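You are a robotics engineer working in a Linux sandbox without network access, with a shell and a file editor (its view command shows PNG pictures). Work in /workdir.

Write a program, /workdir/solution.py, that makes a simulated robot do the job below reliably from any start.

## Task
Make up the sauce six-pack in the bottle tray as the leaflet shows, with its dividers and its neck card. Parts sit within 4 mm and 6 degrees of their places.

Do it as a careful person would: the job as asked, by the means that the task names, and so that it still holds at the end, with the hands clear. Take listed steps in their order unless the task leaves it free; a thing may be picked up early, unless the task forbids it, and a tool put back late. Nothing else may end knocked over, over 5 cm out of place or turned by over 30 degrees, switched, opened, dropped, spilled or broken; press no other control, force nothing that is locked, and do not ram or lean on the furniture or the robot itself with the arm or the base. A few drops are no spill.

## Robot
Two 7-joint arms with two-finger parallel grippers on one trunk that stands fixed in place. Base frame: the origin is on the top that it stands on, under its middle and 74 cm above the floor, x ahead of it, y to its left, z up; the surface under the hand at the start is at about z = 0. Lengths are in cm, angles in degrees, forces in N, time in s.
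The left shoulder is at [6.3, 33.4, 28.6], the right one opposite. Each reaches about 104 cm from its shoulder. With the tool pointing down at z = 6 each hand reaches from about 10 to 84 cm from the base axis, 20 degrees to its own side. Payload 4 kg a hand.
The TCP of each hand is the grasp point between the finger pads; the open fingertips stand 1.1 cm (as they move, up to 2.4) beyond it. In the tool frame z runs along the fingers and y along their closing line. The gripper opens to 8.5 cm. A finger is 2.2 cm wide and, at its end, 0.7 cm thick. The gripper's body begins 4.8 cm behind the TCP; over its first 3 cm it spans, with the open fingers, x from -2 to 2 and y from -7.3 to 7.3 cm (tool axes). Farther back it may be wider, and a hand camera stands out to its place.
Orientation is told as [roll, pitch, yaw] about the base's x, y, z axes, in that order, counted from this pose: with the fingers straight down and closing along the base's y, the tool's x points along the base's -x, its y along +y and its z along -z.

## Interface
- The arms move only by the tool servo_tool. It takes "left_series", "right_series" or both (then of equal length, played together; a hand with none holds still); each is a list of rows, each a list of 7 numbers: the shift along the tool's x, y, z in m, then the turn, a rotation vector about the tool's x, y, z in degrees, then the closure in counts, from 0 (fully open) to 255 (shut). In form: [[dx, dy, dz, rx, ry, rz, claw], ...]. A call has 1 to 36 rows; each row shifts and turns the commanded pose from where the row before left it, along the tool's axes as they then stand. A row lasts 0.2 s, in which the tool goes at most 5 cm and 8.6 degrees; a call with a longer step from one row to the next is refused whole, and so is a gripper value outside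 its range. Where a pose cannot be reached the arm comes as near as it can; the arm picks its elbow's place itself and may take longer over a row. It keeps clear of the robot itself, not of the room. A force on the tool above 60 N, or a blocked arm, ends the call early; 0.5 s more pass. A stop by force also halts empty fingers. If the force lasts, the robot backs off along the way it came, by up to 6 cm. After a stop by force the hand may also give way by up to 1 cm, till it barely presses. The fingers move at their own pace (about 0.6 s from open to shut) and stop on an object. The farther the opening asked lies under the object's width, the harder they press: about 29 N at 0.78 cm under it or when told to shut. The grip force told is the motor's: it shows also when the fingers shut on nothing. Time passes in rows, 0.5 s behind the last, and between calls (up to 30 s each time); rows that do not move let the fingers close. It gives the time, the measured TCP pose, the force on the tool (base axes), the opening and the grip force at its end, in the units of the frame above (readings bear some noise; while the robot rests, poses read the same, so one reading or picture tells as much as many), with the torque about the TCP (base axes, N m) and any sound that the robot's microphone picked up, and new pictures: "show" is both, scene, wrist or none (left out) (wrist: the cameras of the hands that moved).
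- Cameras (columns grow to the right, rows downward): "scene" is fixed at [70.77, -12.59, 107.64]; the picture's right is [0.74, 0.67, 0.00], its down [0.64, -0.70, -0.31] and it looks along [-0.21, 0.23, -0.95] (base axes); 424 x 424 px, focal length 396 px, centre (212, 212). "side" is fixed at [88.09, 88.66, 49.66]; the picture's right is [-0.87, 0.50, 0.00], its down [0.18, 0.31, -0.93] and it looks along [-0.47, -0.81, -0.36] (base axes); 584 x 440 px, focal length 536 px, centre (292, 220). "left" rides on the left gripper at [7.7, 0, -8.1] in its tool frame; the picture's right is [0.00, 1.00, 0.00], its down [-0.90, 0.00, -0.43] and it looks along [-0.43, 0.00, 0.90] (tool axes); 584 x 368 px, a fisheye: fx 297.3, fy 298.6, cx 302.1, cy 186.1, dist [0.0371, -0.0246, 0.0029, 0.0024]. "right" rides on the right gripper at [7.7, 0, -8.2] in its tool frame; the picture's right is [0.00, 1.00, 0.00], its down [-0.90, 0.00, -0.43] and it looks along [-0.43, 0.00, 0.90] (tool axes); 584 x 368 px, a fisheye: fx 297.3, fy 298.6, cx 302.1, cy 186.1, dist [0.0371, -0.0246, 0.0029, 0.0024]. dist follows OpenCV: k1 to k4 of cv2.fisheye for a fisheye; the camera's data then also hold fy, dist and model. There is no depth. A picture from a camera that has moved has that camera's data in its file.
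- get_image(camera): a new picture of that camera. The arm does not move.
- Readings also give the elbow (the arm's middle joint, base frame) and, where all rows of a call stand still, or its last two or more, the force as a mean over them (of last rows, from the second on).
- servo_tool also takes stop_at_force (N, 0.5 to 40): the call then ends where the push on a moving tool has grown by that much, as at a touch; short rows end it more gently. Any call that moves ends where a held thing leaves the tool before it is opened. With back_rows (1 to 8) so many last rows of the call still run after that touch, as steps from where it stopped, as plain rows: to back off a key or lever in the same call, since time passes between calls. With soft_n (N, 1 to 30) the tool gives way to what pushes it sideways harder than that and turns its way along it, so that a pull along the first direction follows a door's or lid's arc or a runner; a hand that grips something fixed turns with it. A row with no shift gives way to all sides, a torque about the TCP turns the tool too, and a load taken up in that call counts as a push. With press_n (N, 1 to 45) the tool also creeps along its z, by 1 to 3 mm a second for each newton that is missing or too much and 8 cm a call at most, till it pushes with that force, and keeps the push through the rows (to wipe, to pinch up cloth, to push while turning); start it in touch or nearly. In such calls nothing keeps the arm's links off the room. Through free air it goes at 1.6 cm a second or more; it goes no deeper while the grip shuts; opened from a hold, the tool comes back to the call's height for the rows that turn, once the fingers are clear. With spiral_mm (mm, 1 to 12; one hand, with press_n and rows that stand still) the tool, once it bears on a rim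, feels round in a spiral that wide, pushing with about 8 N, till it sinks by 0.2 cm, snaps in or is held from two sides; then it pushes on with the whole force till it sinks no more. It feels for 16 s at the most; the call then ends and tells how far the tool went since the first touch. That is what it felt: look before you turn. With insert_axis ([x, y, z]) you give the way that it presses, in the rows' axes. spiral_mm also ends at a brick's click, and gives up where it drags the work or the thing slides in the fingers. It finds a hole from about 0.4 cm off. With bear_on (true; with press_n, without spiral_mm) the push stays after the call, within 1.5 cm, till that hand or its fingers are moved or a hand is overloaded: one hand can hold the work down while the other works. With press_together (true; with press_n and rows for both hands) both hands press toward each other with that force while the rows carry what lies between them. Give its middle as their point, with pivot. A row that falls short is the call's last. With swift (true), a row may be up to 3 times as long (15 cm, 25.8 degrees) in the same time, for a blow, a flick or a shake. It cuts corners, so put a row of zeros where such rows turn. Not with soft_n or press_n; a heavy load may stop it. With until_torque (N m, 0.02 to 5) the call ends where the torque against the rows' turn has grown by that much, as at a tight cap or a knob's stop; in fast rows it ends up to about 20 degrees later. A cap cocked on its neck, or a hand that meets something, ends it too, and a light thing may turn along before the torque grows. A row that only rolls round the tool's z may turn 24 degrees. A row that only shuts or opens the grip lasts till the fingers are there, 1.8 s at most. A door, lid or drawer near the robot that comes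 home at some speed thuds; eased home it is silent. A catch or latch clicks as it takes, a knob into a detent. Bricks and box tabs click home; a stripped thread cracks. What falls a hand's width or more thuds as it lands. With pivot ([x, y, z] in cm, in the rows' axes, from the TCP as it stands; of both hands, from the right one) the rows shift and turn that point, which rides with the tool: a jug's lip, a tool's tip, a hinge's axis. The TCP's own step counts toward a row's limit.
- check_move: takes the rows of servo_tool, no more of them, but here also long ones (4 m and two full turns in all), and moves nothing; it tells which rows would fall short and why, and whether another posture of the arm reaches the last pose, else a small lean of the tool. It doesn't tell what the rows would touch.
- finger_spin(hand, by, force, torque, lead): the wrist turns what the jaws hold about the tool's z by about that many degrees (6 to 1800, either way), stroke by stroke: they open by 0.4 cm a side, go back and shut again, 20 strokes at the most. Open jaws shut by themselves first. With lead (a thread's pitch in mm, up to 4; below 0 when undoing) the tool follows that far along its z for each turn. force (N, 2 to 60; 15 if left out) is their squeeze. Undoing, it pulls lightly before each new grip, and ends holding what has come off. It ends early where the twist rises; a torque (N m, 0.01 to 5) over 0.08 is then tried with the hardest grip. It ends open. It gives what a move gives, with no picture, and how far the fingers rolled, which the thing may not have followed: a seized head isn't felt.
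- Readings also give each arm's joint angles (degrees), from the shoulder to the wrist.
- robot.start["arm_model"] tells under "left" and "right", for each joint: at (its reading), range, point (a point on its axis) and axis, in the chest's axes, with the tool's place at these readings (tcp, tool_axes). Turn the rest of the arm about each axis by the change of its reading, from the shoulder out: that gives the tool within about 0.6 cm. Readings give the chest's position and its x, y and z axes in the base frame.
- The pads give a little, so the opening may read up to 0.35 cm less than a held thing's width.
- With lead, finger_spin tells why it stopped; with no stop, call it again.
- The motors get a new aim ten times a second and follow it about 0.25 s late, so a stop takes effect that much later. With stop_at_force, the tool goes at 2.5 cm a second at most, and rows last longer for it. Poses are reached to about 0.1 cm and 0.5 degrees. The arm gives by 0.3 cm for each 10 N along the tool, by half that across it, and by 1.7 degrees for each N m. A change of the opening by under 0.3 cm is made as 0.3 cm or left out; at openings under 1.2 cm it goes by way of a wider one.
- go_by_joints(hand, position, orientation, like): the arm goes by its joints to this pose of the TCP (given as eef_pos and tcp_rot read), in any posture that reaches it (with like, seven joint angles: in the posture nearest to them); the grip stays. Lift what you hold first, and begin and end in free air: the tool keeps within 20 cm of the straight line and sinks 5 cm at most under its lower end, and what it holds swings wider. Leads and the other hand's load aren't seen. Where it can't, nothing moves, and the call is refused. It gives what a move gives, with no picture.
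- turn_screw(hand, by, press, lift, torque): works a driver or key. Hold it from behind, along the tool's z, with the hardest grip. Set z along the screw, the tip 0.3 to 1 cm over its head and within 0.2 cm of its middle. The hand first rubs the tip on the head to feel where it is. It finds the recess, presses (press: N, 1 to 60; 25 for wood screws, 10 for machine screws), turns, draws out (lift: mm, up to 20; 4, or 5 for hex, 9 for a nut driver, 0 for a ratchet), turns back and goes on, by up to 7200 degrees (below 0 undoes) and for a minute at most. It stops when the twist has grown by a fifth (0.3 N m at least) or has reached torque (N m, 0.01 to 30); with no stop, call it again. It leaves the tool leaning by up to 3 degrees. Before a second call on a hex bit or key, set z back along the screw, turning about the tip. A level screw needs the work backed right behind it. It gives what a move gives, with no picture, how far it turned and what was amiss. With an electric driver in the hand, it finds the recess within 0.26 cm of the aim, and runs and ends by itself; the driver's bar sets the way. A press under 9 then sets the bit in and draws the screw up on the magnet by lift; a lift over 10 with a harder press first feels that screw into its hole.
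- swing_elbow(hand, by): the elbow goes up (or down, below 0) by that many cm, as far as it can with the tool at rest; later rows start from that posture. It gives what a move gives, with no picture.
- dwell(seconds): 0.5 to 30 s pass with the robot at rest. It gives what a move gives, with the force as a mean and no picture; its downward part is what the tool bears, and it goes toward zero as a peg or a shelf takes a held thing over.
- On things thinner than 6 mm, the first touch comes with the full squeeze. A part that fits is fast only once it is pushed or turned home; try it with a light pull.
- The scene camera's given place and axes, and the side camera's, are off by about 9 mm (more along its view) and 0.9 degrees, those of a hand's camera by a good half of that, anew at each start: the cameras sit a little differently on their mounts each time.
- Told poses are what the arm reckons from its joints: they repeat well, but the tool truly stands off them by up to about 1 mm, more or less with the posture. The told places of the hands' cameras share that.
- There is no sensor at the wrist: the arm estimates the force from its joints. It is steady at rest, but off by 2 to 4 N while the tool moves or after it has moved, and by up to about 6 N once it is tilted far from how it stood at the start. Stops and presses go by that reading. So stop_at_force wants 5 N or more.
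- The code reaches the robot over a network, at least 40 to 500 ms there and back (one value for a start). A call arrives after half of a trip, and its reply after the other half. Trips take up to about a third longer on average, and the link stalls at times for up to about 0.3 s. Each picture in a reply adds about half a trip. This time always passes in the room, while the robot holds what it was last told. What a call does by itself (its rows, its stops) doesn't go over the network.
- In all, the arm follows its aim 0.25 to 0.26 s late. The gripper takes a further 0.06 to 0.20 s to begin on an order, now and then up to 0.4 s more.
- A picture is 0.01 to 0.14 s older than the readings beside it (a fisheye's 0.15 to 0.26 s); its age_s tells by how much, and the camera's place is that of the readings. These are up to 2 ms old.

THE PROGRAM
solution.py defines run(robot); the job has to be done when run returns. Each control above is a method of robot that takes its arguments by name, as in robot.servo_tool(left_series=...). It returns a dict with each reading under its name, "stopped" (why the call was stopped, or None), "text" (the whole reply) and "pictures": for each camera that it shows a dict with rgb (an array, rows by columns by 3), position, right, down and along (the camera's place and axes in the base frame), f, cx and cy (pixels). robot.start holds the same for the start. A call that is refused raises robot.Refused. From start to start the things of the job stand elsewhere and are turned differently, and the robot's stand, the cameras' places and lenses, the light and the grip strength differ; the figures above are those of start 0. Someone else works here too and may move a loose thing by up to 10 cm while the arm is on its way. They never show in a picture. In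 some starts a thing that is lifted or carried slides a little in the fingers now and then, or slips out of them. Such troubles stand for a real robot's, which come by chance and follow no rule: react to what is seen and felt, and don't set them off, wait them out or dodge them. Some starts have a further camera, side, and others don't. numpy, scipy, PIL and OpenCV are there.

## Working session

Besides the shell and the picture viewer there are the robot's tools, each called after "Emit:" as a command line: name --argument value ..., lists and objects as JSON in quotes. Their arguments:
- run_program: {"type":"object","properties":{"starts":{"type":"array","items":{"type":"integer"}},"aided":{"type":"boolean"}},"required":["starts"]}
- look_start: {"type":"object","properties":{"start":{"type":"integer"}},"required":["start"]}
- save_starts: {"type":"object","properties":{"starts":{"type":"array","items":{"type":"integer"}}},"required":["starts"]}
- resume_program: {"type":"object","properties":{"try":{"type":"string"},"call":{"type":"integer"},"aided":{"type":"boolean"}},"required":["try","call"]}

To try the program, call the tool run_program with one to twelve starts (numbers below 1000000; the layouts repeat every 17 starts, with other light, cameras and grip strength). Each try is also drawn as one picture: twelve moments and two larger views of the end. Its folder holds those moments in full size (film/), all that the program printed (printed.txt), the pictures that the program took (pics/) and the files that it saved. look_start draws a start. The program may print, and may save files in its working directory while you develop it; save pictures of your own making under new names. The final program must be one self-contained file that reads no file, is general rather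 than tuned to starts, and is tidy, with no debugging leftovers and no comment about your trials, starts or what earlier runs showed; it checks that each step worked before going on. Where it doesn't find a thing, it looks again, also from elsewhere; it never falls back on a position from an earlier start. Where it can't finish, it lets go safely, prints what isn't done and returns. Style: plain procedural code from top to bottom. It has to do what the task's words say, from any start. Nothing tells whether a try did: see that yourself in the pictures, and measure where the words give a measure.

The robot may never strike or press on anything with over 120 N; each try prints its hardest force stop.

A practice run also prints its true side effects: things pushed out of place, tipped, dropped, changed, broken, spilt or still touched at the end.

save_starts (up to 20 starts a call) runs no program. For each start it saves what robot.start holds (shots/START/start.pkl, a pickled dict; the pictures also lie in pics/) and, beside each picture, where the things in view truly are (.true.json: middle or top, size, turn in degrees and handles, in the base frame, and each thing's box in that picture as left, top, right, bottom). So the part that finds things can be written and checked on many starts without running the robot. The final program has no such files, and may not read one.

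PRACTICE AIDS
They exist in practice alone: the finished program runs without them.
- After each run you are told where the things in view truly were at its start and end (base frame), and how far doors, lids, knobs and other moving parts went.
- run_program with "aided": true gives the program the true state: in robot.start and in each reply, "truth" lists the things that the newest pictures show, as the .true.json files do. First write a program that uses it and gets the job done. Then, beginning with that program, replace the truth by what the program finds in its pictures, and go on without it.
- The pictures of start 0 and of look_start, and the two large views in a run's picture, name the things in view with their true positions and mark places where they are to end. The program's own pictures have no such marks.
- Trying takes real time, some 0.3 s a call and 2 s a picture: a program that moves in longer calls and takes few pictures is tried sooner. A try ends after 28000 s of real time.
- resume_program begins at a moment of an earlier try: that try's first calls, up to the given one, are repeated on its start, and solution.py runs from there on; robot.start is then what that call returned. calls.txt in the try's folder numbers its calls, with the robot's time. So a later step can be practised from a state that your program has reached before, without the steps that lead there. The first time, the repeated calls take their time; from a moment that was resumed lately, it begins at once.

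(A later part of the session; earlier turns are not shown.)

```bash
cd /workdir && cat src/40_plan.py
```

```text
# ---------------------------------------------------------------- obstacles

def solids_of(thing):
    """The room that a thing takes up."""
    kind, T = thing["kind"], thing["pose"]
    if thing["lost"]:
        height, radius = (27, 35) if kind == "leaflet" else (14, 15)
        return [solid(upright(T, 0), (0, 0), (0, 0), (0, height), radius)]
    if kind in COLOURS:
        return [solid(T, (0, 0), (0, 0), (0, z), r) for z, r in ((8.6, BOTTLE_RADIUS), (BOTTLE_HEIGHT, CAP_RADIUS))]
    if kind in DIVIDER_HALF:
        half = DIVIDER_HALF[kind]
        return [solid(T, (-half, half), (-0.15, 0.15), (0, DIVIDER_HEIGHT))]
    if kind == "card":
        x, y, z = NECK_CARD
        return [solid(T, (-x, x), (-y, y), (0, 0.3)), solid(T, (-5, 5), (-0.15, 0.15), (0, z))]
    if kind == "tray":
        x, y, z = TRAY
        walls = [solid(T, (-x, x), sorted((s * y, s * (y - 0.3))), (0, z)) for s in (-1, 1)]
        walls += [solid(T, sorted((s * x, s * (x - 0.3))), (-y, y), (0, z)) for s in (-1, 1)]
        x, y, z = TRAY_FRAME
        return walls + [solid(T, (-x, x), (-y, y), (0, z))]
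    if kind == "rack":
        x, y, z = RACK
        sides = [-y, *(groove + s * PLY for groove in RACK_GROOVES for s in (-1, 1)), y]
        ribs = [solid(T, (-x, x), span, (-z, z)) for span in zip(sides[::2], sides[1::2])]
        return ribs + [solid(T, (-x, x), (-y, y), (-z, RACK_FLOOR))]
    board = T @ LEAFLET_BOARD
    return [solid(board, (-21.6, 21.6), (-0.3, 3), (-1, 8)), solid(board, (-22, 22), (-0.7, 3), (8, 31.3)),
            solid(T, (-21.6, 21.6), (-1, 10), (0, 13)), solid(T, (-21.6, 21.6), (-9, 0), (0, 1))]


def solids_except(job, *left_out):
    return [s for thing in job["things"] if not any(thing is t for t in left_out) for s in solids_of(thing)]


def outline_points(kind):
    """Points over the outside of a part, in its frame."""
    if kind in COLOURS:
        return lathe((BOTTLE_RADIUS, 0), (BOTTLE_RADIUS, 3.8), (BOTTLE_RADIUS, 7.7), (CAP_RADIUS, BOTTLE_HEIGHT))[::3]
    if kind == "card":
        x, y, _ = NECK_CARD
        return np.array([(a, b, 0) for a in np.linspace(-x, x, 8) for b in np.linspace(-y, y, 5)])
    half = DIVIDER_HALF[kind]
    return np.array([(a, 0, z) for a in np.linspace(-half, half, 9) for z in (0, 2.9, DIVIDER_HEIGHT)])


# ---------------------------------------------------------------- grips

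LIFT = 7.5
PARTED = 3.0
OVER_RACK = RACK[2] + 0.3
LEANS = (0, -10, 10, -20, 20, -30, 30, -40, 40, -48, 48)


def stands(part):
    return lean_of(part["pose"]) < 12


def is_perched(part):
    """Whether a fallen part is too high up to be resting on the table."""
    return centre_of(part)[2] > 3.2


def is_over_tray(job, part):
    return np.all(np.abs(carry(inv(job["tray"]["pose"]), centre_of(part))[:2]) < TRAY[:2])


def grip_at(spot, lean, widths, cost, beyond=0.9, roll=0, spin=0):
    """A tool pose in the frame of a part, with the part's width there and the openings that take and free it."""
    return {"tool": frame(*spot, roll=roll) @ frame(yaw=spin, pitch=lean) @ DOWN @ frame(z=-beyond), "cost": cost,
            **dict(zip(("width", "around", "release"), widths))}


@functools.lru_cache(None)
def usual_grips(kind):
    """The grips from above by which a part goes into the tray. The hand may lean along its pads."""
    if kind in COLOURS:
        return [grip_at((0, 0, 11.95), lean, (2.6, 5.0, 3.5), 0) for lean in LEANS]
    if kind == "card":
        return [grip_at((x, 0, NECK_CARD[2] - 0.7), lean, (PLY, 3.0, 1.2), 0.3 * abs(x), 1.2)
                for lean in LEANS for x in (0, -2.4, 2.4)]
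    return [grip_at((x, 0, DIVIDER_HEIGHT - 1.1), lean, (PLY, 2.6, 1.5), 0.3 * abs(x))
            for lean in LEANS for x in ((0, -4.8, 4.8) if kind == "long" else (-2.2, 2.2))]


@functools.lru_cache(None)
def rescue_grips(kind):
    """The grips for a part that has fallen over."""
    plate, sides = (PLY, 2.0, 2.0), (-1, 1)
    if kind in COLOURS:
        holds = [(5.8, (4.6, 7.0, 6.5), 0), (5.8, (4.6, 5.4, 5.4), 2), (2.5, (4.6, 5.6, 5.6), 3),
                 (12.0, (2.6, 3.4, 3.4), 20)]
        grips = [grip_at((0, 0, height), s * lean, widths, cost)
                 for height, widths, cost in holds for lean in (25, 45, 55, 70, 90, 115, 145) for s in sides]
    elif kind == "card":
        grips = [grip_at((x, -s * (NECK_CARD[1] - 0.2), 0.15), lean, plate, 1, 0.9, 90 * s)
                 for x in (-PITCH / 2, PITCH / 2) for s in sides for lean in (0, -30, 30)]
    else:
        body = DIVIDER_HALF[kind] - 0.9
        holds = [(7.4, 0.9, 0, 2), (7.2, 1.75, 0, 3), (6.4, 1.75, 0, 5)]
        holds += [(7.2, 1.2, s * lean, 4) for s in sides for lean in (25, 50)]
        grips = [grip_at((x, 0, DIVIDER_HEIGHT / 2), lean, (DIVIDER_HEIGHT, around, around), cost, beyond, 90 * s)
                 for x in (0, 1.6 - body, body - 1.6) for s in sides for around, beyond, lean, cost in holds]
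        grips += [grip_at((s * (body - 0.6), 0, z), s * lean, plate, 1)
                  for s in sides for z, lean in ((4.4, 65), (4.4, 90), (1.6, 90), (1.6, 125))]
        grips += [grip_at((s * x, 0, z), s * lean, plate, 2, 1.4)
                  for s in sides for x, z in ((body + 0.2, 4.4), (body - 0.7, 1.6)) for lean in (0, 20, 35, 50)]
        grips += [grip_at((x, 0, 0.8), lean, plate, 1) for x in (2 - body, body - 2) for lean in (150, 180, 210)]
    own = solids_of({"kind": kind, "pose": frame(), "lost": False})
    balls = [placed_balls(grip["tool"][None], hand_balls(grip["around"]))[0] for grip in grips]
    return [grip for grip, b in zip(grips, balls) if np.all(distance_to(own, b[:, :3], table=False) > b[:, 3])]


def drag_grips(part):
    """Ways to set the parted fingertips on a lying part, or beside a divider to push it.

    On a divider the pads lie across its slots, in which they would wedge.
    """
    parted, tips, leans = (PARTED,) * 3, finger_reach(PARTED) + 0.2, (0, -15, 15)
    if part["kind"] in COLOURS:
        return [grip_at((0, 0, 4), s * (90 + lean), parted, 0, tips + 2.05) for s in (-1, 1) for lean in leans]
    end, side = DIVIDER_HALF[part["kind"]], DIVIDER_HEIGHT / 2
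    top = centre_of(part)[2] + 0.15 + 2.2 * norm(part["pose"][:2, 1])
    spots = [((end + gap, y, 0), spin, 0) for y in (0, -1, 1) for gap, spin in ((1.7, 0), (2.9, 90))]
    spots += [((0, side + 1.7, 0), 90, 0), ((0, side + 2.9, 0), 0, 0)]
    if is_perched(part):
        spots = [((end + 2.9, y, OVER_RACK), 90, abs(y)) for y in (0, -0.6, 0.6, -1.2, 1.2)]
    spots += [((x, 0, top), spin, 30) for x in (0, 2.5) for spin in (0, 50, -50)]
    return [{**grip_at(spot, lean, parted, cost, tips + 0.02 * abs(lean), 0, spin + half_turn),
             "hovers": spot[2] == OVER_RACK}
            for spot, spin, cost in spots for lean in leans for half_turn in (0, 180)]


def drag_frame(part):
    """The frame of those grips: a bottle's own, or one on the table under the middle of a divider."""
    return part["pose"] if part["kind"] in COLOURS else frame(*centre_of(part)[:2], 0, yaw_of(part["pose"]))


def grips_for(part):
    kind = part["kind"]
    if stands(part):
        return usual_grips(kind)
    return rescue_grips(kind) + (usual_grips(kind) if kind not in COLOURS or lean_of(part["pose"]) < 45 else [])


def likenesses(kind, T):
    """The turns that leave a part at a pose looking the same. A fallen bottle's first one has y level."""
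    if kind not in COLOURS:
        return [frame(), frame(yaw=180)]
    first, step = (0, 30) if lean_of(T) < 1 else (np.degrees(np.arctan2(T[2, 1], T[2, 0])), 15)
    return [frame(yaw=first + yaw) for yaw in range(0, 360, step)]


def options(job, hand, part, T, grips, opening, height=LIFT, other=None):
    """Ways to reach a part at the pose T, each with the joint angles from which the hand goes in."""
    other = rest_posture(job, other_hand(hand)) if other is None else other
    found = []
    for width, wide in sorted({(grip["width"], grip[opening]) for grip in grips}):
        room = surroundings(job, hand, wide, solids_except(job, part), other=other)
        pairs = [(grip, turn) for turn in likenesses(part["kind"], T) for grip in grips
                 if (grip["width"], grip[opening]) == (width, wide)]
        goals = np.array([T @ turn @ grip["tool"] for grip, turn in pairs])
        shut = np.flatnonzero(ball_room(room["solids"], placed_balls(goals, hand_balls(width))) > 0)
        tilt = 180 - lean_of(goals)
        awkward = (tilt / 28) ** 2 + 0.25 * (tilt > 3) + 4 * np.abs(goals[:, 2, 1])
        q, index, cost = strokes(room, goals[shut], height)
        found += [{"hand": hand, "q": angles, "grip": pairs[i][0], "turn": pairs[i][1], "cost": c + awkward[i]}
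                  for angles, i, c in zip(q, shut[index], cost)]
    return found


def tool_at(pose, way):
    return pose @ way["turn"] @ way["grip"]["tool"]


def grips_in(ways):
    return list({id(way["grip"]): way["grip"] for way in ways}.values())


def pairings(job, part, place, takes, puts):
    """Transfers made of a way to take a part and a way to put it with the same grip, best first."""
    plans = []
    for grip in grips_in(puts):
        firsts, seconds = ([way for way in ways if way["grip"] is grip] for ways in (takes, puts))
        if not firsts:
            continue
        hand = firsts[0]["hand"]
        q, r = (np.array([way["q"] for way in ways]) for ways in (firsts, seconds))
        cost = np.add.outer(*[[way["cost"] for way in ways] for ways in (firsts, seconds)]) + grip["cost"]
        cost += 0.15 * travel(joints(job, hand), q)[:, None] + 0.4 * travel(q[:, None], r) + (hand != job["busy"])
        for i in np.argsort(cost.min(1))[:3]:
            plans.append({"part": part, "hand": hand, "grip": grip, "place": place, "cost": cost[i].min(),
                          "take": firsts[i], "put": seconds[cost[i].argmin()], "onward": None})
    return sorted(plans, key=lambda plan: plan["cost"])


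def burden(plan):
    """The points of a held part in the tool frame, and the direction there that has to stay upright."""
    into = inv(plan["grip"]["tool"])
    level = stands(plan["part"]) and lean_of(plan["place"]) < 1
    return {"load": carry(into, outline_points(plan["part"]["kind"])), "keep": into[:3, 2] if level else None}


def cheapest(plans):
    return min(filter(None, plans), key=lambda plan: plan["cost"], default=None)


def first_passable(job, plans):
    """The best of some plans that has a free way to its part, and from there to its place."""
    for plan in sorted(plans, key=lambda plan: plan["cost"])[:6]:
        hand, grip, held = plan["hand"], plan["grip"], burden(plan)
        other = rest_posture(job, other_hand(hand))
        empty = surroundings(job, hand, grip["around"], solids_except(job), other=other)
        laden = surroundings(job, hand, grip["width"], solids_except(job, plan["part"]), held["load"], other)
        if (route(empty, joints(job, hand), plan["take"]["q"])
                and route(laden, plan["take"]["q"], plan["put"]["q"], held["keep"])):
            return plan
    return None


def ways_to_take(job, part):
    return {hand: options(job, hand, part, part["pose"], grips_for(part), "around") for hand in HANDS}


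def plan_direct(job, part, takes, place):
    """A transfer by one arm."""
    plans = []
    for hand in HANDS:
        puts = options(job, hand, part, place, grips_in(takes[hand]), "release")
        plans += pairings(job, part, place, takes[hand], puts)
    return first_passable(job, plans)


def plan_handover(job, part, takes, place):
    """A transfer in which one hand holds a fallen part out, so that the other can take it by its top."""
    spots = np.array(list(itertools.product((40, 30, 50, 60), (0, -15, 15, -30, 30), (13, 20, 30, 40))), float)
    spots = spots[distance_to(solids_except(job, part), spots, table=False) > 10]
    spots = spots[np.argsort(norm((spots - (40, 0, 0)) * (1, 1, 1.5)))]
    puts = {hand: options(job, hand, part, place, usual_grips(part["kind"]), "release") for hand in HANDS}
    givers = [hand for hand in HANDS if takes[hand] and puts[other_hand(hand)]]
    for spot, yaw, giver in itertools.product(spots[:30], (0, 40, -40), givers):
        taker = other_hand(giver)
        pose = frame(*spot, yaw, roll=45 if giver == "left" else -45)
        offers = options(job, giver, part, pose, grips_in(takes[giver]), "around", 0)
        for plan in pairings(job, part, pose, takes[giver], offers)[:8:2]:
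            catches = options(job, taker, part, pose, grips_in(puts[taker]), "around", other=plan["put"]["q"])
            onward = pairings(job, part, place, [way for way in catches if way["cost"] < 9], puts[taker])
            if onward and first_passable(job, [plan]) and first_passable(job, onward):
                return {**plan, "onward": first_passable(job, onward)}
    return None


def free_spots(job, part):
    """Bare places on the table where a part can be set down, the handiest first."""
    spots = np.array([(x, y, 1.0) for x in range(0, 80, 5) for y in range(-60, 61, 5)])
    gaps = distance_to(solids_except(job, part) + job["fixed"], spots, table=False)
    reach = norm(outline_points(part["kind"])[:, :2]).max()
    good = (gaps > max(reach + 2, 7)) & (inside_edge(job["edge"], spots) > reach + 3)
    cost = norm(spots - centre_of(part)) + 0.5 * norm(spots - job["tray"]["pose"][:3, 3]) - 4 * np.minimum(gaps, 14)
    chosen = []
    for spot in spots[good][np.argsort(cost[good])]:
        if all(norm(spot - other) > 9 for other in chosen):
            chosen.append(spot)
    return [frame(x, y, 0, yaw_of(job["tray"]["pose"])) for x, y, _ in chosen]


def lying(kind, yaw):
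    """The pose of a bottle or divider that lies on the table with its middle over the origin."""
    attitude = frame(z=BOTTLE_RADIUS, pitch=-90) if kind in COLOURS else frame(z=0.15, roll=90)
    return frame(yaw=yaw) @ attitude @ frame(*-middle_of(kind))


def detours_for(job, part, takes, place, detours):
    """Transfers to free spots from which a part gets on to its place."""
    kind, pose = part["kind"], part["pose"]
    spots = free_spots(job, part)[:10]
    rests = [(spot, 0) for spot in spots if kind not in DIVIDER_HALF or lean_of(pose) < 75]
    if detours > 1 and kind != "card" and not stands(part):
        rests += [(spot @ lying(kind, yaw), int(kind in COLOURS)) for spot in spots[:5] for yaw in (0, 90, 180, 270)]
    for rest, further in rests:
        plan = plan_direct(job, part, takes, rest)
        part["pose"] = rest
        rest_of_way = plan and plan_for(job, part, place, further)
        part["pose"] = pose
        if rest_of_way:
            yield {**plan, "cost": plan["cost"] + rest_of_way["cost"] + 2}


def plan_for(job, part, place, detours=2):
    """The next transfer on a part's way to a place: straight there, by both hands or by way of a free spot."""
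    takes = ways_to_take(job, part)
    if not any(takes.values()):
        return None
    plan = plan_direct(job, part, takes, place)
    if not plan and part["kind"] not in COLOURS and not stands(part):
        plan = plan_handover(job, part, takes, place)
    if detours and (not plan or plan["cost"] > 20):
        plan = cheapest([plan, *itertools.islice(detours_for(job, part, takes, place, detours), 2 * detours - 1)])
    return plan


def plan_clearing(job, part):
    """A transfer that moves away a loose part which keeps the hands from another."""
    neighbours = [thing for thing in loose_parts(job) if thing is not part and thing["kind"] not in DIVIDER_HALF]
    for neighbour in sorted(neighbours, key=lambda thing: norm(centre_of(thing) - centre_of(part))):
        takes = ways_to_take(job, neighbour) if norm(centre_of(neighbour) - centre_of(part)) < 16 else None
        for spot in free_spots(job, neighbour)[:10] if takes else []:
            plan = norm(spot[:3, 3] - centre_of(part)) > 20 and plan_direct(job, neighbour, takes, spot)
            if plan:
                return plan
    return None


def drag_shifts(job, part):
    """The shifts that are open to a fallen part, and how much room it gains with each.

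    A perched divider is only slid along until an end stands out.
    """
    lengths, step = ((3.5,), 180) if is_perched(part) else ((3, 6, 10, 16), 10)
    yaws = yaw_of(drag_frame(part)) + np.arange(0, 360, step)
    shifts = np.array([length * frame(yaw=yaw)[:3, 0] for length in lengths for yaw in yaws])
    points = shifts[:, None, None] * np.linspace(0, 1, 11)[:, None, None]
    points = points + carry(part["pose"], outline_points(part["kind"]))
    whole_tray = solid(job["tray"]["pose"], *[(-half, half) for half in TRAY])
    gaps = distance_to([whole_tray, *solids_except(job, part), *job["fixed"]], points, table=False)
    freedom = np.minimum(gaps, 5).mean(2) + np.minimum(gaps, 3).min(2)
    good = gaps.min((1, 2)) > min(gaps[0, 0].min(), 0.5) - (0.1 if part["kind"] in COLOURS else 0.4)
    good &= inside_edge(job["edge"], points[:, -1]).min(1) > 2
    return list(zip(shifts[good], (freedom[:, -1] - freedom[:, 0] - 0.05 * norm(shifts))[good]))


def drags_for(job, part):
    """The slides over the table that a hand can give a lying part, the most useful first."""
    T, shifts, plans = drag_frame(part), drag_shifts(job, part), []
    for hand in HANDS:
        ways = options(job, hand, part, T, drag_grips(part), "around")
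        if not ways:
            continue
        room = surroundings(job, hand, PARTED, solids_except(job, part), other=rest_posture(job, other_hand(hand)))
        starts, goals = np.array([way["q"] for way in ways]), np.array([tool_at(T, way) for way in ways])
        costs = np.array([way["cost"] + way["grip"]["cost"] for way in ways])
        inward = (centre_of(part) - goals[:, :3, 3] - finger_reach(PARTED) * goals[:, :3, 2]) * (1, 1, 0)
        for shift, gain in shifts:
            suited = np.flatnonzero((norm(inward) < 3.5) | (inward @ shift > 0.95 * norm(inward) * norm(shift)))
            suited = suited[np.argsort(costs[suited])[:40]]
            q, cost = starts[suited], costs[suited]
            for share in np.linspace(0, 1, 6) if len(suited) else []:
                q, reached = track(room["arm"], q, frame(*share * shift) @ goals[suited])
                cost[~reached | (clearance(room, q) < 0.1) | (joint_room(room["arm"], q).min(1) < 0.05)] = np.inf
            if np.isfinite(cost).any():
                way = ways[suited[cost.argmin()]]
                plans.append({"part": part, "hand": hand, "grip": way["grip"], "take": way, "put": None,
                              "shift": shift, "gain": gain, "cost": 0.03 * cost.min() - gain})
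    return sorted(plans, key=lambda plan: plan["cost"])


def dragged(job, part, shift):
    """The pose of a part after a slide. A divider falls flat where there is room for that."""
    if part["kind"] in DIVIDER_HALF:
        flat = frame(*shift) @ drag_frame(part) @ lying(part["kind"], 0)
        if distance_to(solids_except(job, part), carry(flat, outline_points(part["kind"])), table=False).min() > 0:
            return flat
    return frame(*shift) @ part["pose"]


def plan_drag(job, part):
    """A slide that brings a lying part to where it can be gripped, or at least into the open."""
    fallen = not stands(part) and (part["kind"] in DIVIDER_HALF or part["kind"] in COLOURS and not is_perched(part))
    if not fallen or is_over_tray(job, part) or not job["drags"]:
        return None
    plans, pose = drags_for(job, part), part["pose"]
    for plan in plans[:80]:
        part["pose"] = dragged(job, part, plan["shift"])
        takes = sum(ways_to_take(job, part).values(), [])
        part["pose"] = pose
        if sum(way["cost"] + way["grip"]["cost"] < 10 for way in takes) > 3:
            return plan
    return next((plan for plan in plans if plan["gain"] > 0.1), None)


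def places(job):
    return [(kind, job["tray"]["pose"] @ frame(*offset)) for kind, offset in STEPS]


def sits_at(thing, kind, place):
    off = inv(place) @ thing["pose"]
    square = lean_of(off) < 6 and (kind in COLOURS or abs(off[1, 0]) < 0.1)
    return thing["kind"] == kind and not thing["lost"] and norm(off[:3, 3]) < 0.55 and square


def open_steps(job):
    return [step for step in places(job) if not any(sits_at(thing, *step) for thing in job["things"])]


def is_seated(job, thing):
    return any(sits_at(thing, *step) for step in places(job))


def loose_parts(job):
    return [thing for thing in job["things"]
            if thing["kind"] not in ("tray", "rack", "leaflet") and not is_seated(job, thing)]


def plan_step(job, kind, place):
    """The next move toward a step of the leaflet. What has fallen on the tray, or fallen over, comes first."""
    parts = [part for part in loose_parts(job) if part["kind"] == kind]
    chosen = [part for part in parts if is_over_tray(job, part)] or parts
    plans = list(filter(None, (plan_for(job, part, place) for part in chosen)))
    handy = [plan for plan in plans if plan["cost"] < 28]
    plan = (cheapest(plan for plan in handy if not stands(plan["part"])) or cheapest(handy)
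            or next(filter(None, (plan_drag(job, part) for part in chosen)), None) or cheapest(plans)
            or next(filter(None, (plan_clearing(job, part) for part in chosen)), None))
    if not plan:
        for part in parts:
            part["lost"] = True
        raise Trouble(f"no arm can bring the {NAMES[kind]} to its place")
    return plan


# ---------------------------------------------------------------- going and looking

CAMERA = frame(7.7, 0, -8.15)
CAMERA_SIGHT = frame(pitch=-16.5)[:3, 2]


def way_to(job, hand, q, solids, load=None, keep=None):
    return route(surroundings(job, hand, opening_of(job, hand), solids, load), joints(job, hand), q, keep)


def go(job, hand, q, solids, load=None, keep=None):
    """Bring an arm to a posture through free air."""
    for _ in range(2):
        way = way_to(job, hand, q, solids, load, keep)
        if way is None:
            raise Trouble(f"the {hand} arm finds no free way")
        stopped = follow(job, hand, way)
        if stopped != "another posture":
            break
    if stopped:
        raise Trouble(f"the {hand} arm did not arrive ({stopped})")


def make_way(job, hand):
    """Put the other arm to rest, so that this one can work. If this one is in its way, it goes to rest first."""
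    other, solids = other_hand(hand), solids_except(job)
    rest = rest_posture(job, other)
    if np.abs(joints(job, other) - rest).max() > np.radians(15):
        if hand not in job["held"] and not way_to(job, other, rest, solids):
            go(job, hand, rest_posture(job, hand), solids)
        go(job, other, rest, solids)
    job["busy"] = hand


def robot_balls(job, camera):
    """Balls round all of the robot that a camera may see."""
    balls = [(0, 0, 1.5, 7), (0, 0, 7, 7), *[(-0.22 * z, 0, 11 + z, 6) for z in range(0, 72, 6)]]
    for hand, arm in job["arms"].items():
        tool, points, _ = forward(arm, joints(job, hand)[None])
        fingers = [(0, s * (opening_of(job, hand) / 2 + 0.5), z, 1.6) for s in (-1, 1) for z in (1, -1, -3)]
        body = [(0, 0, -z, r) for z, r in ((3, 8), (12, 10), (22, 5), (31, 5.5))]
        balls += [*[(*arm["point"][0, :2], z, 5.5) for z in (4, 11, 18)], *link_balls(points)[0],
                  *placed_balls(tool, np.array(fingers if hand == camera else body, float))[0]]
    return balls


def view_of(job, camera, picture):
    return make_view(picture, job["mounts"].setdefault(camera, np.zeros(6)), robot_balls(job, camera))


def look(job, camera):
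    if camera in HANDS:
        time.sleep(PICTURE_AGE)
    return view_of(job, camera, job["robot"].get_image(camera=camera)["pictures"][camera])


def look_round(job, hand, target, distances, count, solids, leans=(0, 15, -15)):
    """Views of a target through a hand's camera, from as different sides as the arm reaches."""
    goals, costs = [], []
    for distance, yaw, lean in itertools.product(distances, range(0, 360, 30), leans):
        goals.append(frame(*target, yaw, lean) @ DOWN @ frame(*(-distance * CAMERA_SIGHT)) @ inv(CAMERA))
        costs.append(((lean - leans[0]) / 20) ** 2 + abs(distance - distances[0]) / 8)
    q, index, cost = strokes(surroundings(job, hand, opening_of(job, hand), solids), goals, 0, least=1.5)
    cost, sides = cost + np.array(costs)[index], np.array(goals)[index, :3, 0]
    views = []
    for _ in range(count + 2 if len(q) else 0):
        i = np.argmin(cost + 0.5 * travel(joints(job, hand), q))
        cost += 3 * np.maximum(sides @ sides[i], 0) ** 2
        if way_to(job, hand, q[i], solids):
            go(job, hand, q[i], solids)
            views.append(look(job, hand))
        if len(views) == count:
            break
    return views


def look_aside(job, hand):
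    """A view from beside the hand's place, where the faces of a divider under it show. The hand stays there."""
    solids = solids_except(job)
    room = surroundings(job, hand, opening_of(job, hand), solids)
    goals = np.array([raised(job["aim"][hand] @ frame(y=y), z) for z in (2, 6, 11) for y in (9, -9, 6, -6)])
    q, reached = track(room["arm"], np.tile(joints(job, hand), (len(goals), 1)), goals, 6)
    for posture in q[reached & (joint_room(room["arm"], q).min(1) > 0.05) & (clearance(room, q) > 1.5)]:
        if way_to(job, hand, posture, solids):
            go(job, hand, posture, solids)
            return [look(job, hand)]
    return []
```

```bash
cd /workdir && cat src/45_find.py
```

```text
# ---------------------------------------------------------------- finding things

SURVEYS = [{"left": [(52, 48), (15, 52)], "right": [(50, 12), (20, 12), (50, -25), (18, -25)]},
           {"right": [(35, -50), (65, -5), (-3, -17)], "left": [(35, 30), (65, 28), (-3, 17), (30, 68)]}]
UNSURVEYED = [solid(frame(), (-200, 200), (-200, 200), (0, 28))]
IN_RACK = doubt(1, 0.2, 0, 3, 0, 0.7)
IN_TRAY = doubt(0.15, 0.15, 0, 0, 0, 0.5)
UPSIDE_DOWN = frame(z=DIVIDER_HEIGHT, roll=180)


def is_level(T):
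    return min(lean_of(T), abs(lean_of(T) - 90)) < 0.1


def loose_doubt(kind, T):
    return doubt(0.7, 0.7, 0.7, 6, 6, 6, about=inv(T) @ frame(*carry(T, middle_of(kind))))


def doubt_of(kind, T):
    """How a thing at a pose may be off: only along what it rests on where it is level, else in any way."""
    if kind in DIVIDER_HALF and lean_of(T) < 0.1:
        return doubt(1, 0.5, 0, 3, 0, 2)
    if is_level(T):
        return doubt(2, 2, 0, 0, 0, 10, about=inv(T) @ frame(*carry(T, middle_of(kind))))
    return loose_doubt(kind, T)


def scenes(job, views, *left_out):
    """The views, set against all things whose places are known."""
    things = [thing for thing in job["things"] if not thing["lost"] and not any(thing is t for t in left_out)]
    return [in_scene(view, things, job["edge"]) for view in views]


def fitted(views, kind, pose, spread=None, reaches=(18, 12, 7, 4, 2)):
    """A thing fitted to the pictures from a rough pose, with the count and share of its outline that agrees."""
    thing = {"kind": kind, "pose": pose, "lost": False}
    fit(views, [thing], [doubt_of(kind, pose) if spread is None else spread], reaches)
    return thing, *agreement(views, thing)


def straightened(T):
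    """A divider that leans a little is taken as upright, through the middle of its top."""
    top = carry(T, (0, 0, DIVIDER_HEIGHT - 1.1))
    return frame(*top[:2], T[2, 3], yaw_of(T)) if lean_of(T) < 10 and abs(T[2, 0]) < 0.03 else T


def fixed_views(job):
    return [look(job, camera) for camera in job["mounts"] if camera not in HANDS]


def survey_views(job, targets):
    """Views from high above the table, ending with both arms at rest."""
    views = []
    for hand in targets:
        for x, y in targets[hand]:
            views += look_round(job, hand, (x, y, 0), (52,), 1, UNSURVEYED, leans=(10, 0, -10, 20))
        go(job, hand, rest_posture(job, hand), UNSURVEYED)
    return views + fixed_views(job)


def vacant(job, space):
    """The columns of a space that are over the table and hold no known thing."""
    spots = space["cells"][:, :, 0] + (0, 0, 0.3)
    corners = [np.concatenate(SHAPES[thing["kind"]]) for thing in job["things"]]
    taken = [solid(thing["pose"], *zip(c.min(0), c.max(0))) for thing, c in zip(job["things"], corners)]
    return (inside_edge(job["edge"], spots) > 0) & (distance_to(taken + job["fixed"], spots, table=False) > 0.5)


def find_standing(job, views, space, kind, count, least):
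    """Add the things of a kind that stand on the table. Returns whether there are enough of them."""
    yaws = [0] if kind in COLOURS else range(0, 180, 6)
    found = search(space, kind, [frame(yaw=yaw) for yaw in yaws], count, vacant(job, space))
    fits = [fitted(views, kind, pose) for score, pose in found if score > least]
    things = [thing for thing, agreeing, _ in fits if agreeing > 10]
    job["things"] += things
    return len(things) == count


def find_leaflet(job, views, space):
    """The leaflet's stand looks much the same from behind, so several guesses are tried on its edges."""
    guesses, allowed = [], vacant(job, space)
    for first in range(0, 360, 30):
        guesses += search(space, "leaflet", [frame(yaw=first + yaw) for yaw in range(0, 30, 6)], 2, allowed)
    facing = [(score, pose) for score, pose in guesses if carry(inv(pose), job["tray"]["pose"][:3, 3])[1] < 0]
    fits = [fitted(views, "leaflet", pose, doubt(4, 4, 0, 0, 0, 10), (24, 12, 5, 2))
            for _, pose in sorted(facing, key=lambda guess: -guess[0])[:6]]
    fits = [entry for entry in fits if entry[1] > 40 and entry[2] > 0.5]
    if fits:
        job["things"].append(max(fits, key=lambda entry: entry[1])[0])
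    return bool(fits)


def grooves(job):
    return [job["rack"]["pose"] @ frame(0, y, RACK_FLOOR) for y in RACK_GROOVES]


def find_dividers(job, views):
    """Tell which groove of the rack holds the long divider."""
    fits = [{kind: fitted(views, kind, groove, IN_RACK, (4, 2)) for kind in DIVIDER_HALF} for groove in grooves(job)]
    longest = max(fits, key=lambda groove: np.prod(groove["long"][1:]) - np.prod(groove["short"][1:]))
    found = [groove["long" if groove is longest else "short"] for groove in fits]
    job["things"] += [{**thing, "pose": upright(thing["pose"], RACK_FLOOR)} for thing, _, _ in found]
    return all(share > 0.3 for _, _, share in found)


def find_things(job, views):
    """List what stands on the table. Returns the kinds of things that are missing."""
    job["things"] = []
    job["edge"] = table_edge_in(views)
    if not find_standing(job, views, tally(scenes(job, views), ROOM[0], (*ROOM[1][:2], 9)), "tray", 1, 0.35):
        return ["tray"]
    job["tray"] = job["things"][-1]
    job["tray_views"] = list(views)
    fit_cameras(job, (14, 8, 4, 2))
    space = tally(scenes(job, views, job["tray"]), *ROOM)
    missing = [] if find_leaflet(job, views, space) else ["leaflet"]
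    missing += [] if find_standing(job, views, space, "card", 1, 0.4) else ["card"]
    against_the_rest = scenes(job, views)
    missing += [colour for colour in COLOURS if not find_standing(job, against_the_rest, space, colour, 2, 0.22)]
    if not find_standing(job, views, space, "rack", 1, 0.13):
        return missing + ["rack"]
    job["rack"] = job["things"][-1]
    return missing + ([] if find_dividers(job, views) else ["short"])


def fit_cameras(job, reaches):
    """Find out how the cameras sit on their mounts, from all views of the tray."""
    tray = job["tray"]
    fit(job["tray_views"], [tray], [doubt_of("tray", tray["pose"])], reaches, list(job["mounts"].values()))


def survey(job):
    """Look over the table until everything is found, then at the tray from close by with each hand."""
    views = [view_of(job, camera, picture) for camera, picture in job["robot"].start["pictures"].items()]
    for hand in HANDS:
        if job["aim"][hand][2, 3] < 33:
            slide_to(job, hand, raised(job["aim"][hand], 33 - job["aim"][hand][2, 3]))
    for targets in SURVEYS:
        views += survey_views(job, targets)
        missing = find_things(job, views)
        if not missing:
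            break
    if missing:
        raise Trouble("not found: " + ", ".join(NAMES[kind] for kind in missing))
    for hand in sorted(HANDS, key=lambda hand: -norm(job["arms"][hand]["point"][0] - centre_of(job["rack"]))):
        make_way(job, hand)
        job["tray_views"] += look_round(job, hand, centre_of(job["tray"]), (26, 32, 40), 4, solids_except(job))
    fit_cameras(job, (8, 4, 2, 2))
    if agreement(job["tray_views"], job["tray"])[1] < 0.5:
        raise Trouble("the tray does not look as it should")


# ---------------------------------------------------------------- finding things again

def is_gone(job, thing, views):
    """Whether pictures show the background where a thing should be. In the tray a divider is partly as brown as it."""
    support, against = evidence(scenes(job, views, thing), thing)
    if thing["kind"] in DIVIDER_HALF and is_seated(job, thing):
        return against > 6 + 2 * support
    return against > (5 if thing["kind"] in DIVIDER_HALF else 2) + (0.03 if thing["kind"] == "tray" else 0.4) * support


def movables(job):
    return loose_parts(job) + [thing for thing in job["things"] if thing["kind"] == "leaflet"]


def fittings(job):
    """The tray and, until bottles hide them, the dividers in it."""
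    seated = [thing for thing in job["things"] if is_seated(job, thing)]
    return [job["tray"]] + (seated if all(thing["kind"] in DIVIDER_HALF for thing in seated) else [])


def notice_moved(job, views, things):
    """Mark those of some things as lost that are gone from their places. Returns whether anything is lost."""
    for thing in things:
        thing["lost"] = thing["lost"] or is_gone(job, thing, views)
    return any(thing["lost"] for thing in job["things"])


def merit(views, thing, share, penalty=3):
    """How well a fitted thing, with that share of its outline on edges, accounts for what is unexplained."""
    support, against = evidence(views, thing)
    return (support - penalty * against) * (1 + share)


def refit(job, thing, views, reaches):
    """Bring a thing's pose up to date. Returns whether its outline is there.

    Dividers and neck card look much the same when moved along their length, so several such places are tried.
    """
    views, kind = scenes(job, views, thing), thing["kind"]
    shifts = sorted(np.linspace(-PITCH, PITCH, 9), key=abs) if kind in (*DIVIDER_HALF, "card") else [0]
    fits = [fitted(views, kind, thing["pose"] @ frame(x), reaches=reaches) for x in shifts]
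    found, agreeing, share = max(fits, key=lambda entry: merit(views, entry[0], entry[2]))
    if agreeing < 12 or share < 0.45:
        return False
    thing["pose"] = straightened(found["pose"]) if kind in DIVIDER_HALF else found["pose"]
    return True


def refit_all(job, views, left_out=None):
    for thing in movables(job):
        if thing is not left_out and not thing["lost"] and not is_gone(job, thing, views):
            refit(job, thing, views, (8, 4, 2))


def guesses_for(job, thing, space):
    """Poses in which a lost thing may be, each with its doubt and its credit."""
    kind = thing["kind"]
    seats = [place for other, place in places(job) if other == kind or {kind, other} <= set(COLOURS)]
    guesses = [(place, IN_TRAY, 1.0) for place in seats]
    families = [[frame(yaw=yaw) for yaw in range(0, 1 if kind in COLOURS else 360, 6)]]
    if kind in COLOURS or kind in DIVIDER_HALF:
        families.append([lying(kind, yaw) for yaw in range(0, 360, 6)])
    if kind in DIVIDER_HALF:
        guesses += [(groove @ frame(x), IN_RACK, 1.0) for groove in grooves(job) for x in (0, -2.5, 2.5)]
        families += [raised(rests, RACK[2]) for rests in families]
    level = [pose for rests in families for _, pose in search(space, kind, rests, 2)]
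    free = [] if kind == "leaflet" else [pose for seed in range(3) for _, pose in search_freely(space, kind, seed)]
    if kind in DIVIDER_HALF:
        level, free = ([*poses, *(pose @ UPSIDE_DOWN for pose in poses if lean_of(pose) > 1)] for poses in (level, free))
        free += level
    return (guesses + [(pose, doubt_of(kind, pose), 0.97) for pose in level]
            + [(pose, loose_doubt(kind, pose), 0.88) for pose in free])


def likelihood_of_rest(job, thing):
    """Near 1 for a part that rests on the table or on known things, less where it floats or is sunk into them."""
    solids = [s for other in job["things"] if not other["lost"] for s in solids_of(other)]
    gap = distance_to(solids, carry(thing["pose"], outline_points(thing["kind"]))).min()
    return 1 / (1 + max(abs(gap) - 0.4, 0) ** 2)


def appraised(job, views, kind, pose, spread, credit):
    """A guess fitted to the views, and how much of what is unexplained in them it accounts for."""
    if evidence(views, {"kind": kind, "pose": pose})[0] < 3:
        return 0, pose
    found, agreeing, share = fitted(views, kind, pose, spread, (12, 7, 4, 2))
    shaded = kind in DIVIDER_HALF and spread is IN_TRAY
    if agreeing <= 15 or share < (0.25 if shaded else 0.4):
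        return 0, pose
    if kind != "leaflet" and spread is not IN_TRAY:
        credit *= likelihood_of_rest(job, found)
    return credit * merit(views, found, share, 1.5 if shaded else 3), found["pose"]


def locate(job, thing, views, low, high):
    """Search a box for a lost thing, by what the known things leave unexplained. Returns whether it is found."""
    kind, views = thing["kind"], scenes(job, views)
    fits = [appraised(job, views, kind, *guess) for guess in guesses_for(job, thing, tally(views, low, high))]
    for _ in range(2):
        fits.sort(key=lambda entry: -entry[0])
        fits += [appraised(job, views, kind, pose, loose_doubt(kind, pose), 0.88)
                 for _, pose in fits[:5] if lean_of(pose) > 10 and not is_level(pose)]
    worth, pose = max(fits, key=lambda entry: entry[0], default=(0, None))
    if worth > 8:
        thing.update(lost=False, pose=straightened(pose) if kind in DIVIDER_HALF else pose)
    return worth > 8


def views_near(job, target):
    """Views of a spot from all sides, by the working hand or else by the other."""
    views = []
    for hand in (job["busy"], other_hand(job["busy"])):
        if len(views) < 3:
            make_way(job, hand)
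            views += look_round(job, hand, target, (38, 46), 4, solids_except(job), leans=(-12, 0, 15))
    return views + fixed_views(job)


def find_again(job, thing):
    """Look for a lost thing near its last place, then all over the table, and see what it has pushed."""
    near = centre_of(thing) * (1, 1, 0)
    views = views_near(job, near + (0, 0, 3))
    refit_all(job, views)
    notice_moved(job, views, movables(job) + fittings(job))
    reach = 40 if thing["kind"] == "leaflet" else 28
    if not locate(job, thing, views, near - (reach, reach, 0), near + (reach, reach, reach)):
        go(job, job["busy"], rest_posture(job, job["busy"]), solids_except(job))
        views += survey_views(job, SURVEYS[0])
        notice_moved(job, views, movables(job))
        if not locate(job, thing, views, *ROOM):
            raise Trouble(f"the {NAMES[thing['kind']]} is not to be found")
    refit_all(job, views, thing)
    thing["just found"] = True
```

```bash
cd /workdir && cat src/50_job.py
```

```text
# ---------------------------------------------------------------- taking and placing

# Where to try next when a part meets a rim: shifts along and across the pads.
FEELS = [(0, 0), (0.25, 0), (-0.25, 0), (0, 0.2), (0, -0.2), (0.5, 0), (-0.5, 0)]
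# How far a part may have slid down in the fingers. A stop higher above its place than that is a rim.
SLIDE = {"long": 1.3, "short": 1.3, "card": 1.3, **dict.fromkeys(COLOURS, 2.6)}
# The fingertips reach this much deeper for a divider that they take edge to edge, so as not to pass over it.
EDGE_DIP = 0.4
IN_LINE = 0.15


def holds(job, plan):
    return abs(opening_of(job, plan["hand"]) - plan["grip"]["width"] + 0.05) < 0.2 + 0.08 * plan["grip"]["width"]


def check_hold(job, plan):
    if not holds(job, plan):
        raise Trouble(f"the {NAMES[plan['part']['kind']]} is not in the hand")


def approach(job, plan):
    """Go above a part and look at it. Returns whether all is where the plan has it."""
    part, hand = plan["part"], plan["hand"]
    before = part["pose"]
    make_way(job, hand)
    set_grip(job, hand, plan["grip"]["around"])
    go(job, hand, plan["take"]["q"], solids_except(job))
    views = [look(job, hand)]
    if notice_moved(job, views + fixed_views(job), movables(job)):
        return False
    just_found = part.pop("just found", False)
    if not is_level(before):
        return True
    if part["kind"] in DIVIDER_HALF or not stands(part) or not refit(job, part, views, (14, 7, 3, 2)):
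        views += look_aside(job, hand)
        go(job, hand, plan["take"]["q"], solids_except(job))
        part["lost"] = not refit(job, part, views, (14, 7, 3, 2)) and not just_found
    corners = outline_points(part["kind"])
    return not part["lost"] and norm(carry(part["pose"], corners) - carry(before, corners)).max() < 0.7


def take(job, plan, lift=LIFT):
    """Close the hand on a part, get it from the other hand if that holds it, and lift it straight up."""
    part, hand = plan["part"], plan["hand"]
    plan["from"] = part["pose"]
    goal = tool_at(part["pose"], plan["take"])
    if not slide_to(job, hand, backed(goal, LIFT)):
        slide_to(job, hand, backed(goal, -EDGE_DIP * (plan["grip"]["width"] == DIVIDER_HEIGHT)), stop_at_force=12)
    if norm((tool_pose(job, hand) - goal)[:3, 3]) > 0.7:
        part["lost"] = True
        slide_to(job, hand, backed(goal, LIFT))
        raise Trouble(f"the hand met something on its way to the {NAMES[part['kind']]}")
    set_grip(job, hand, 0)
    job["held"][hand] = plan
    check_hold(job, plan)
    giver = other_hand(hand)
    if giver in job["held"]:
        set_grip(job, giver, job["held"].pop(giver)["grip"]["around"])
        slide_to(job, giver, job["aim"][giver] @ frame(z=-LIFT))
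        make_way(job, hand)
    stopped = slide_to(job, hand, raised(goal, lift), 2.0)
    check_hold(job, plan)
    if stopped and tool_pose(job, hand)[2, 3] < goal[2, 3] + lift / 2:
        slide_to(job, hand, goal, stop_at_force=10)
        let_go(job, plan, part["pose"])
        part["lost"] = True
        raise Trouble(f"the {NAMES[part['kind']]} does not come free")


def aim_at_tray(job, plan):
    """The tool pose that puts the held part in its place, after a last look from above it."""
    part, hand = plan["part"], plan["hand"]
    views = [look(job, hand)]
    if notice_moved(job, views, fittings(job)):
        raise Trouble("the tray is not as it was left")
    if plan["grip"]["width"] == PLY < opening_of(job, hand):
        raise Trouble(f"the {NAMES[part['kind']]} hangs askew in the fingers")
    tray, _, share = fitted(views, "tray", job["tray"]["pose"], doubt(0.1, 0.1, 0, 0, 0, 0.2), (4, 2))
    place = tray["pose"] @ inv(job["tray"]["pose"]) @ plan["place"] if share > 0.5 else plan["place"]
    grip = plan["grip"]["tool"]
    if part["kind"] == "card":
        tool, slid = tool_pose(job, hand), doubt(0.3, 0.1, 0.4, 0.5, 4, 0.5, about=grip)
        card, _, share = fitted(scenes(job, views, part), "card", tool @ inv(grip), slid, (14, 7, 3, 2))
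        grip = inv(card["pose"]) @ tool if share > 0.5 else grip
    return place @ plan["put"]["turn"] @ grip


def lower(job, plan, goal, feels):
    """Bring the held part down to a tool pose. Where it meets a rim, lift it a little and try beside that.

    Returns whether it got down.
    """
    hand = plan["hand"]
    height = LIFT
    for along, across in feels:
        side = goal[:3, 1]
        beside = frame(*(along * np.cross(side, (0, 0, 1)) + across * side)) @ goal
        slide_to(job, hand, backed(beside, height), 1.0)
        slide_to(job, hand, beside, stop_at_force=10)
        check_hold(job, plan)
        height = tool_pose(job, hand)[2, 3] - goal[2, 3]
        if height < SLIDE[plan["part"]["kind"]]:
            return True
        height += 0.8
        slide_to(job, hand, backed(beside, height))
    return False


def let_go(job, plan, pose):
    hand = plan["hand"]
    set_grip(job, hand, plan["grip"]["release"])
    del job["held"][hand]
    plan["part"]["pose"] = pose
    slide_to(job, hand, backed(job["aim"][hand], LIFT))


def sits_right(job, part, hand):
    """Whether the hand's camera shows a part that was just put into the tray."""
    views = look_aside(job, hand) if part["kind"] in DIVIDER_HALF else []
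    support, against = evidence(scenes(job, views or [look(job, hand)], part), part)
    return support > 1 and against < 0.5 + 0.3 * support


def transfer(job, plan):
    """Take a part and bring it where the plan wants it: to the tray, to a free spot or to the other hand."""
    part, hand, onward = plan["part"], plan["hand"], plan["onward"]
    take(job, plan)
    go(job, hand, plan["put"]["q"], solids_except(job, part), **burden(plan))
    check_hold(job, plan)
    if onward:
        part["pose"] = plan["place"]
        set_grip(job, onward["hand"], onward["grip"]["around"])
        go(job, onward["hand"], onward["take"]["q"], solids_except(job))
        check_hold(job, plan)
        transfer(job, onward)
        return
    final = is_seated(job, {**part, "pose": plan["place"]})
    goal = aim_at_tray(job, plan) if final else tool_at(plan["place"], plan["put"])
    if not lower(job, plan, goal, FEELS if final else FEELS[:1]):
        slide_to(job, hand, backed(goal, LIFT))
        raise Trouble(f"the {NAMES[part['kind']]} does not go down into its place")
    let_go(job, plan, plan["place"])
    part["lost"] = final and not sits_right(job, part, hand)


def drag(job, plan):
    """Slide a fallen part with the fingertips, which bear on it or on the table unless they pass over the rack."""
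    part, hand, hovers = plan["part"], plan["hand"], plan["grip"].get("hovers")
    job["drags"] -= 1
    goal = tool_at(drag_frame(part), plan["take"])
    slide_to(job, hand, backed(goal, LIFT))
    slide_to(job, hand, backed(goal, 0 if hovers else -1), 1.0, stop_at_force=6)
    if tool_pose(job, hand)[2, 3] < goal[2, 3] + 0.7:
        touch = {"stop_at_force": 10} if hovers else {"press_n": 8}
        slide_to(job, hand, frame(*plan["shift"]) @ job["aim"][hand], 0.4, **touch)
        part["pose"] = dragged(job, part, plan["shift"])
    slide_to(job, hand, backed(job["aim"][hand], LIFT))
    part["lost"] = True


def views_of_pack(job, count):
    return look_round(job, job["busy"], centre_of(job["tray"]) + (0, 0, 7), (24, 30, 36), count, solids_except(job))


def stray_bottle(job):
    """The bottle that stands farthest out of line with the others, its place and how far it is off."""
    seated = [(thing, place) for kind, place in places(job) for thing in job["things"]
              if kind in COLOURS and sits_at(thing, kind, place)]
    seen = [{**thing, "pose": place} for thing, place in seated]
    fit(scenes(job, views_of_pack(job, 3)), seen, [doubt(0.2, 0.2, 0, 0, 0, 0)] * len(seen), (6, 3, 2, 2))
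    offsets = np.array([thing["pose"][:3, 3] - place[:3, 3] for thing, (_, place) in zip(seen, seated)])
    offsets -= offsets.mean(0)
    worst = np.argmax(norm(offsets))
    return *seated[worst], offsets[worst]


def even_out(job):
    """Shift the most stray bottle, as the neck card only sinks fully on bottles in line. Returns whether they were."""
    bottle, place, offset = stray_bottle(job)
    ways = sum(ways_to_take(job, bottle).values(), []) if norm(offset) > IN_LINE else []
    if not ways:
        return True
    way = min(ways, key=lambda way: way["cost"] + (way["hand"] != job["busy"])
              + 25 * abs(tool_at(bottle["pose"], way)[:3, 1] @ offset))
    plan = {"part": bottle, "hand": way["hand"], "grip": way["grip"], "take": way, "place": place}
    if approach(job, plan):
        take(job, plan, 0.4)
        goal = frame(*-offset) @ tool_at(bottle["pose"], way)
        slide_to(job, plan["hand"], backed(goal, 0.4))
        slide_to(job, plan["hand"], goal)
        let_go(job, plan, place)
    return False


def put_aside(job, plan):
    """Set a held part down on a free spot, or else where it came from."""
    part, hand = plan["part"], plan["hand"]
    spots = [spot @ frame(yaw=yaw) for spot in free_spots(job, part) for yaw in (0, 60, 120)]
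    ways = ((way, spot) for spot in spots for way in options(job, hand, part, spot, [plan["grip"]], "release"))
    way, pose = min(itertools.islice(ways, 40), key=lambda entry: entry[0]["cost"],
                    default=(plan["take"], plan["from"]))
    make_way(job, hand)
    go(job, hand, way["q"], solids_except(job, part), burden(plan)["load"])
    lower(job, plan, tool_at(pose, way), FEELS[:1])
    let_go(job, plan, pose)


def rise_clear(job, hand):
    """Raise an empty hand until it is above everything near it."""
    room = surroundings(job, hand, opening_of(job, hand), solids_except(job))
    q, goal = joints(job, hand)[None], job["aim"][hand]
    for _ in range(15):
        higher, reached = track(room["arm"], q, raised(goal, 2)[None])
        gap = ball_room(room["solids"], placed_balls(goal[None], room["balls"]))[0]
        if gap > 2 or not reached[0] or joint_room(room["arm"], higher).min() < 0.03:
            break
        q, goal = higher, raised(goal, 2)
    slide_to(job, hand, goal)


def free_hands(job):
    """After trouble: open the hands that have lost their part, and set down what is still held."""
    job["reading"] = job["robot"].dwell(seconds=0.5)
    for hand, plan in sorted(job["held"].items(), key=lambda entry: holds(job, entry[1])):
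        if holds(job, plan):
            put_aside(job, plan)
        else:
            plan["part"]["pose"] = tool_pose(job, hand) @ inv(plan["grip"]["tool"])
            del job["held"][hand]
            set_grip(job, hand, plan["grip"]["around"])
            slide_to(job, hand, backed(job["aim"][hand], 4))
        plan["part"]["lost"] = True


def pack_is_whole(job):
    """Look the finished pack over. Parts that are not in their places are marked as lost."""
    in_sight = [thing for thing in job["things"] if thing["kind"] in ("tray", *COLOURS, "card")]
    return not notice_moved(job, views_of_pack(job, 2), in_sight)


def work_on(job):
    """Do the next thing that needs doing. Returns whether the pack is finished."""
    lost = [thing for thing in job["things"] if thing["lost"]]
    if job["held"]:
        free_hands(job)
    elif job["tray"]["lost"]:
        raise Trouble("the tray is out of its frame")
    elif lost:
        for hand in HANDS:
            rise_clear(job, hand)
        find_again(job, lost[0])
    elif job["evenings"] and [kind for kind, _ in open_steps(job)] == ["card"]:
        job["evenings"] -= 1
        if even_out(job):
            job["evenings"] = 0
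    elif open_steps(job):
        plan = plan_step(job, *open_steps(job)[0])
        if approach(job, plan):
            (transfer if plan["put"] else drag)(job, plan)
    else:
        return pack_is_whole(job)
    return False


def make_up(job):
    """Work until the pack is finished, or until the same step has gone wrong too often."""
    troubles = []
    for _ in range(150):
        try:
            if work_on(job):
                return
        except Trouble as trouble:
            print(f"Trouble: {trouble}.")
            troubles.append((len(open_steps(job)), str(trouble)))
            if troubles.count(troubles[-1]) > (8 if job["held"] else 2):
                break


def withdraw(job):
    """Leave both hands empty and out of the way."""
    for hand in HANDS:
        if hand in job["held"]:
            slide_to(job, hand, raised(job["aim"][hand], -job["aim"][hand][2, 3]), stop_at_force=8)
            let_go(job, job["held"][hand], job["held"][hand]["from"])
        rise_clear(job, hand)
    try:
        for hand in HANDS:
            make_way(job, hand)
    except Trouble as trouble:
        print(f"Trouble: {trouble}.")


def run(robot):
    start = robot.start
    job = {"robot": robot, "reading": start, "arms": {hand: arm_model(start, hand) for hand in HANDS},
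           "claw": dict.fromkeys(HANDS, 0), "mounts": {}, "things": [], "busy": None, "held": {},
           "evenings": 5, "drags": 10}
    job["fixed"] = fixed_solids(job["arms"])
    job["aim"] = {hand: tool_pose(job, hand) for hand in HANDS}
    try:
        survey(job)
    except Trouble as trouble:
        print(f"Nothing is done: {trouble}.")
        return
    make_up(job)
    withdraw(job)
    left = ["tray"] * bool(job["tray"]["lost"]) + [NAMES[kind] for kind, _ in open_steps(job)]
    print("Not in place: " + ", ".join(left) + "." if left else "The six-pack is made up.")
```

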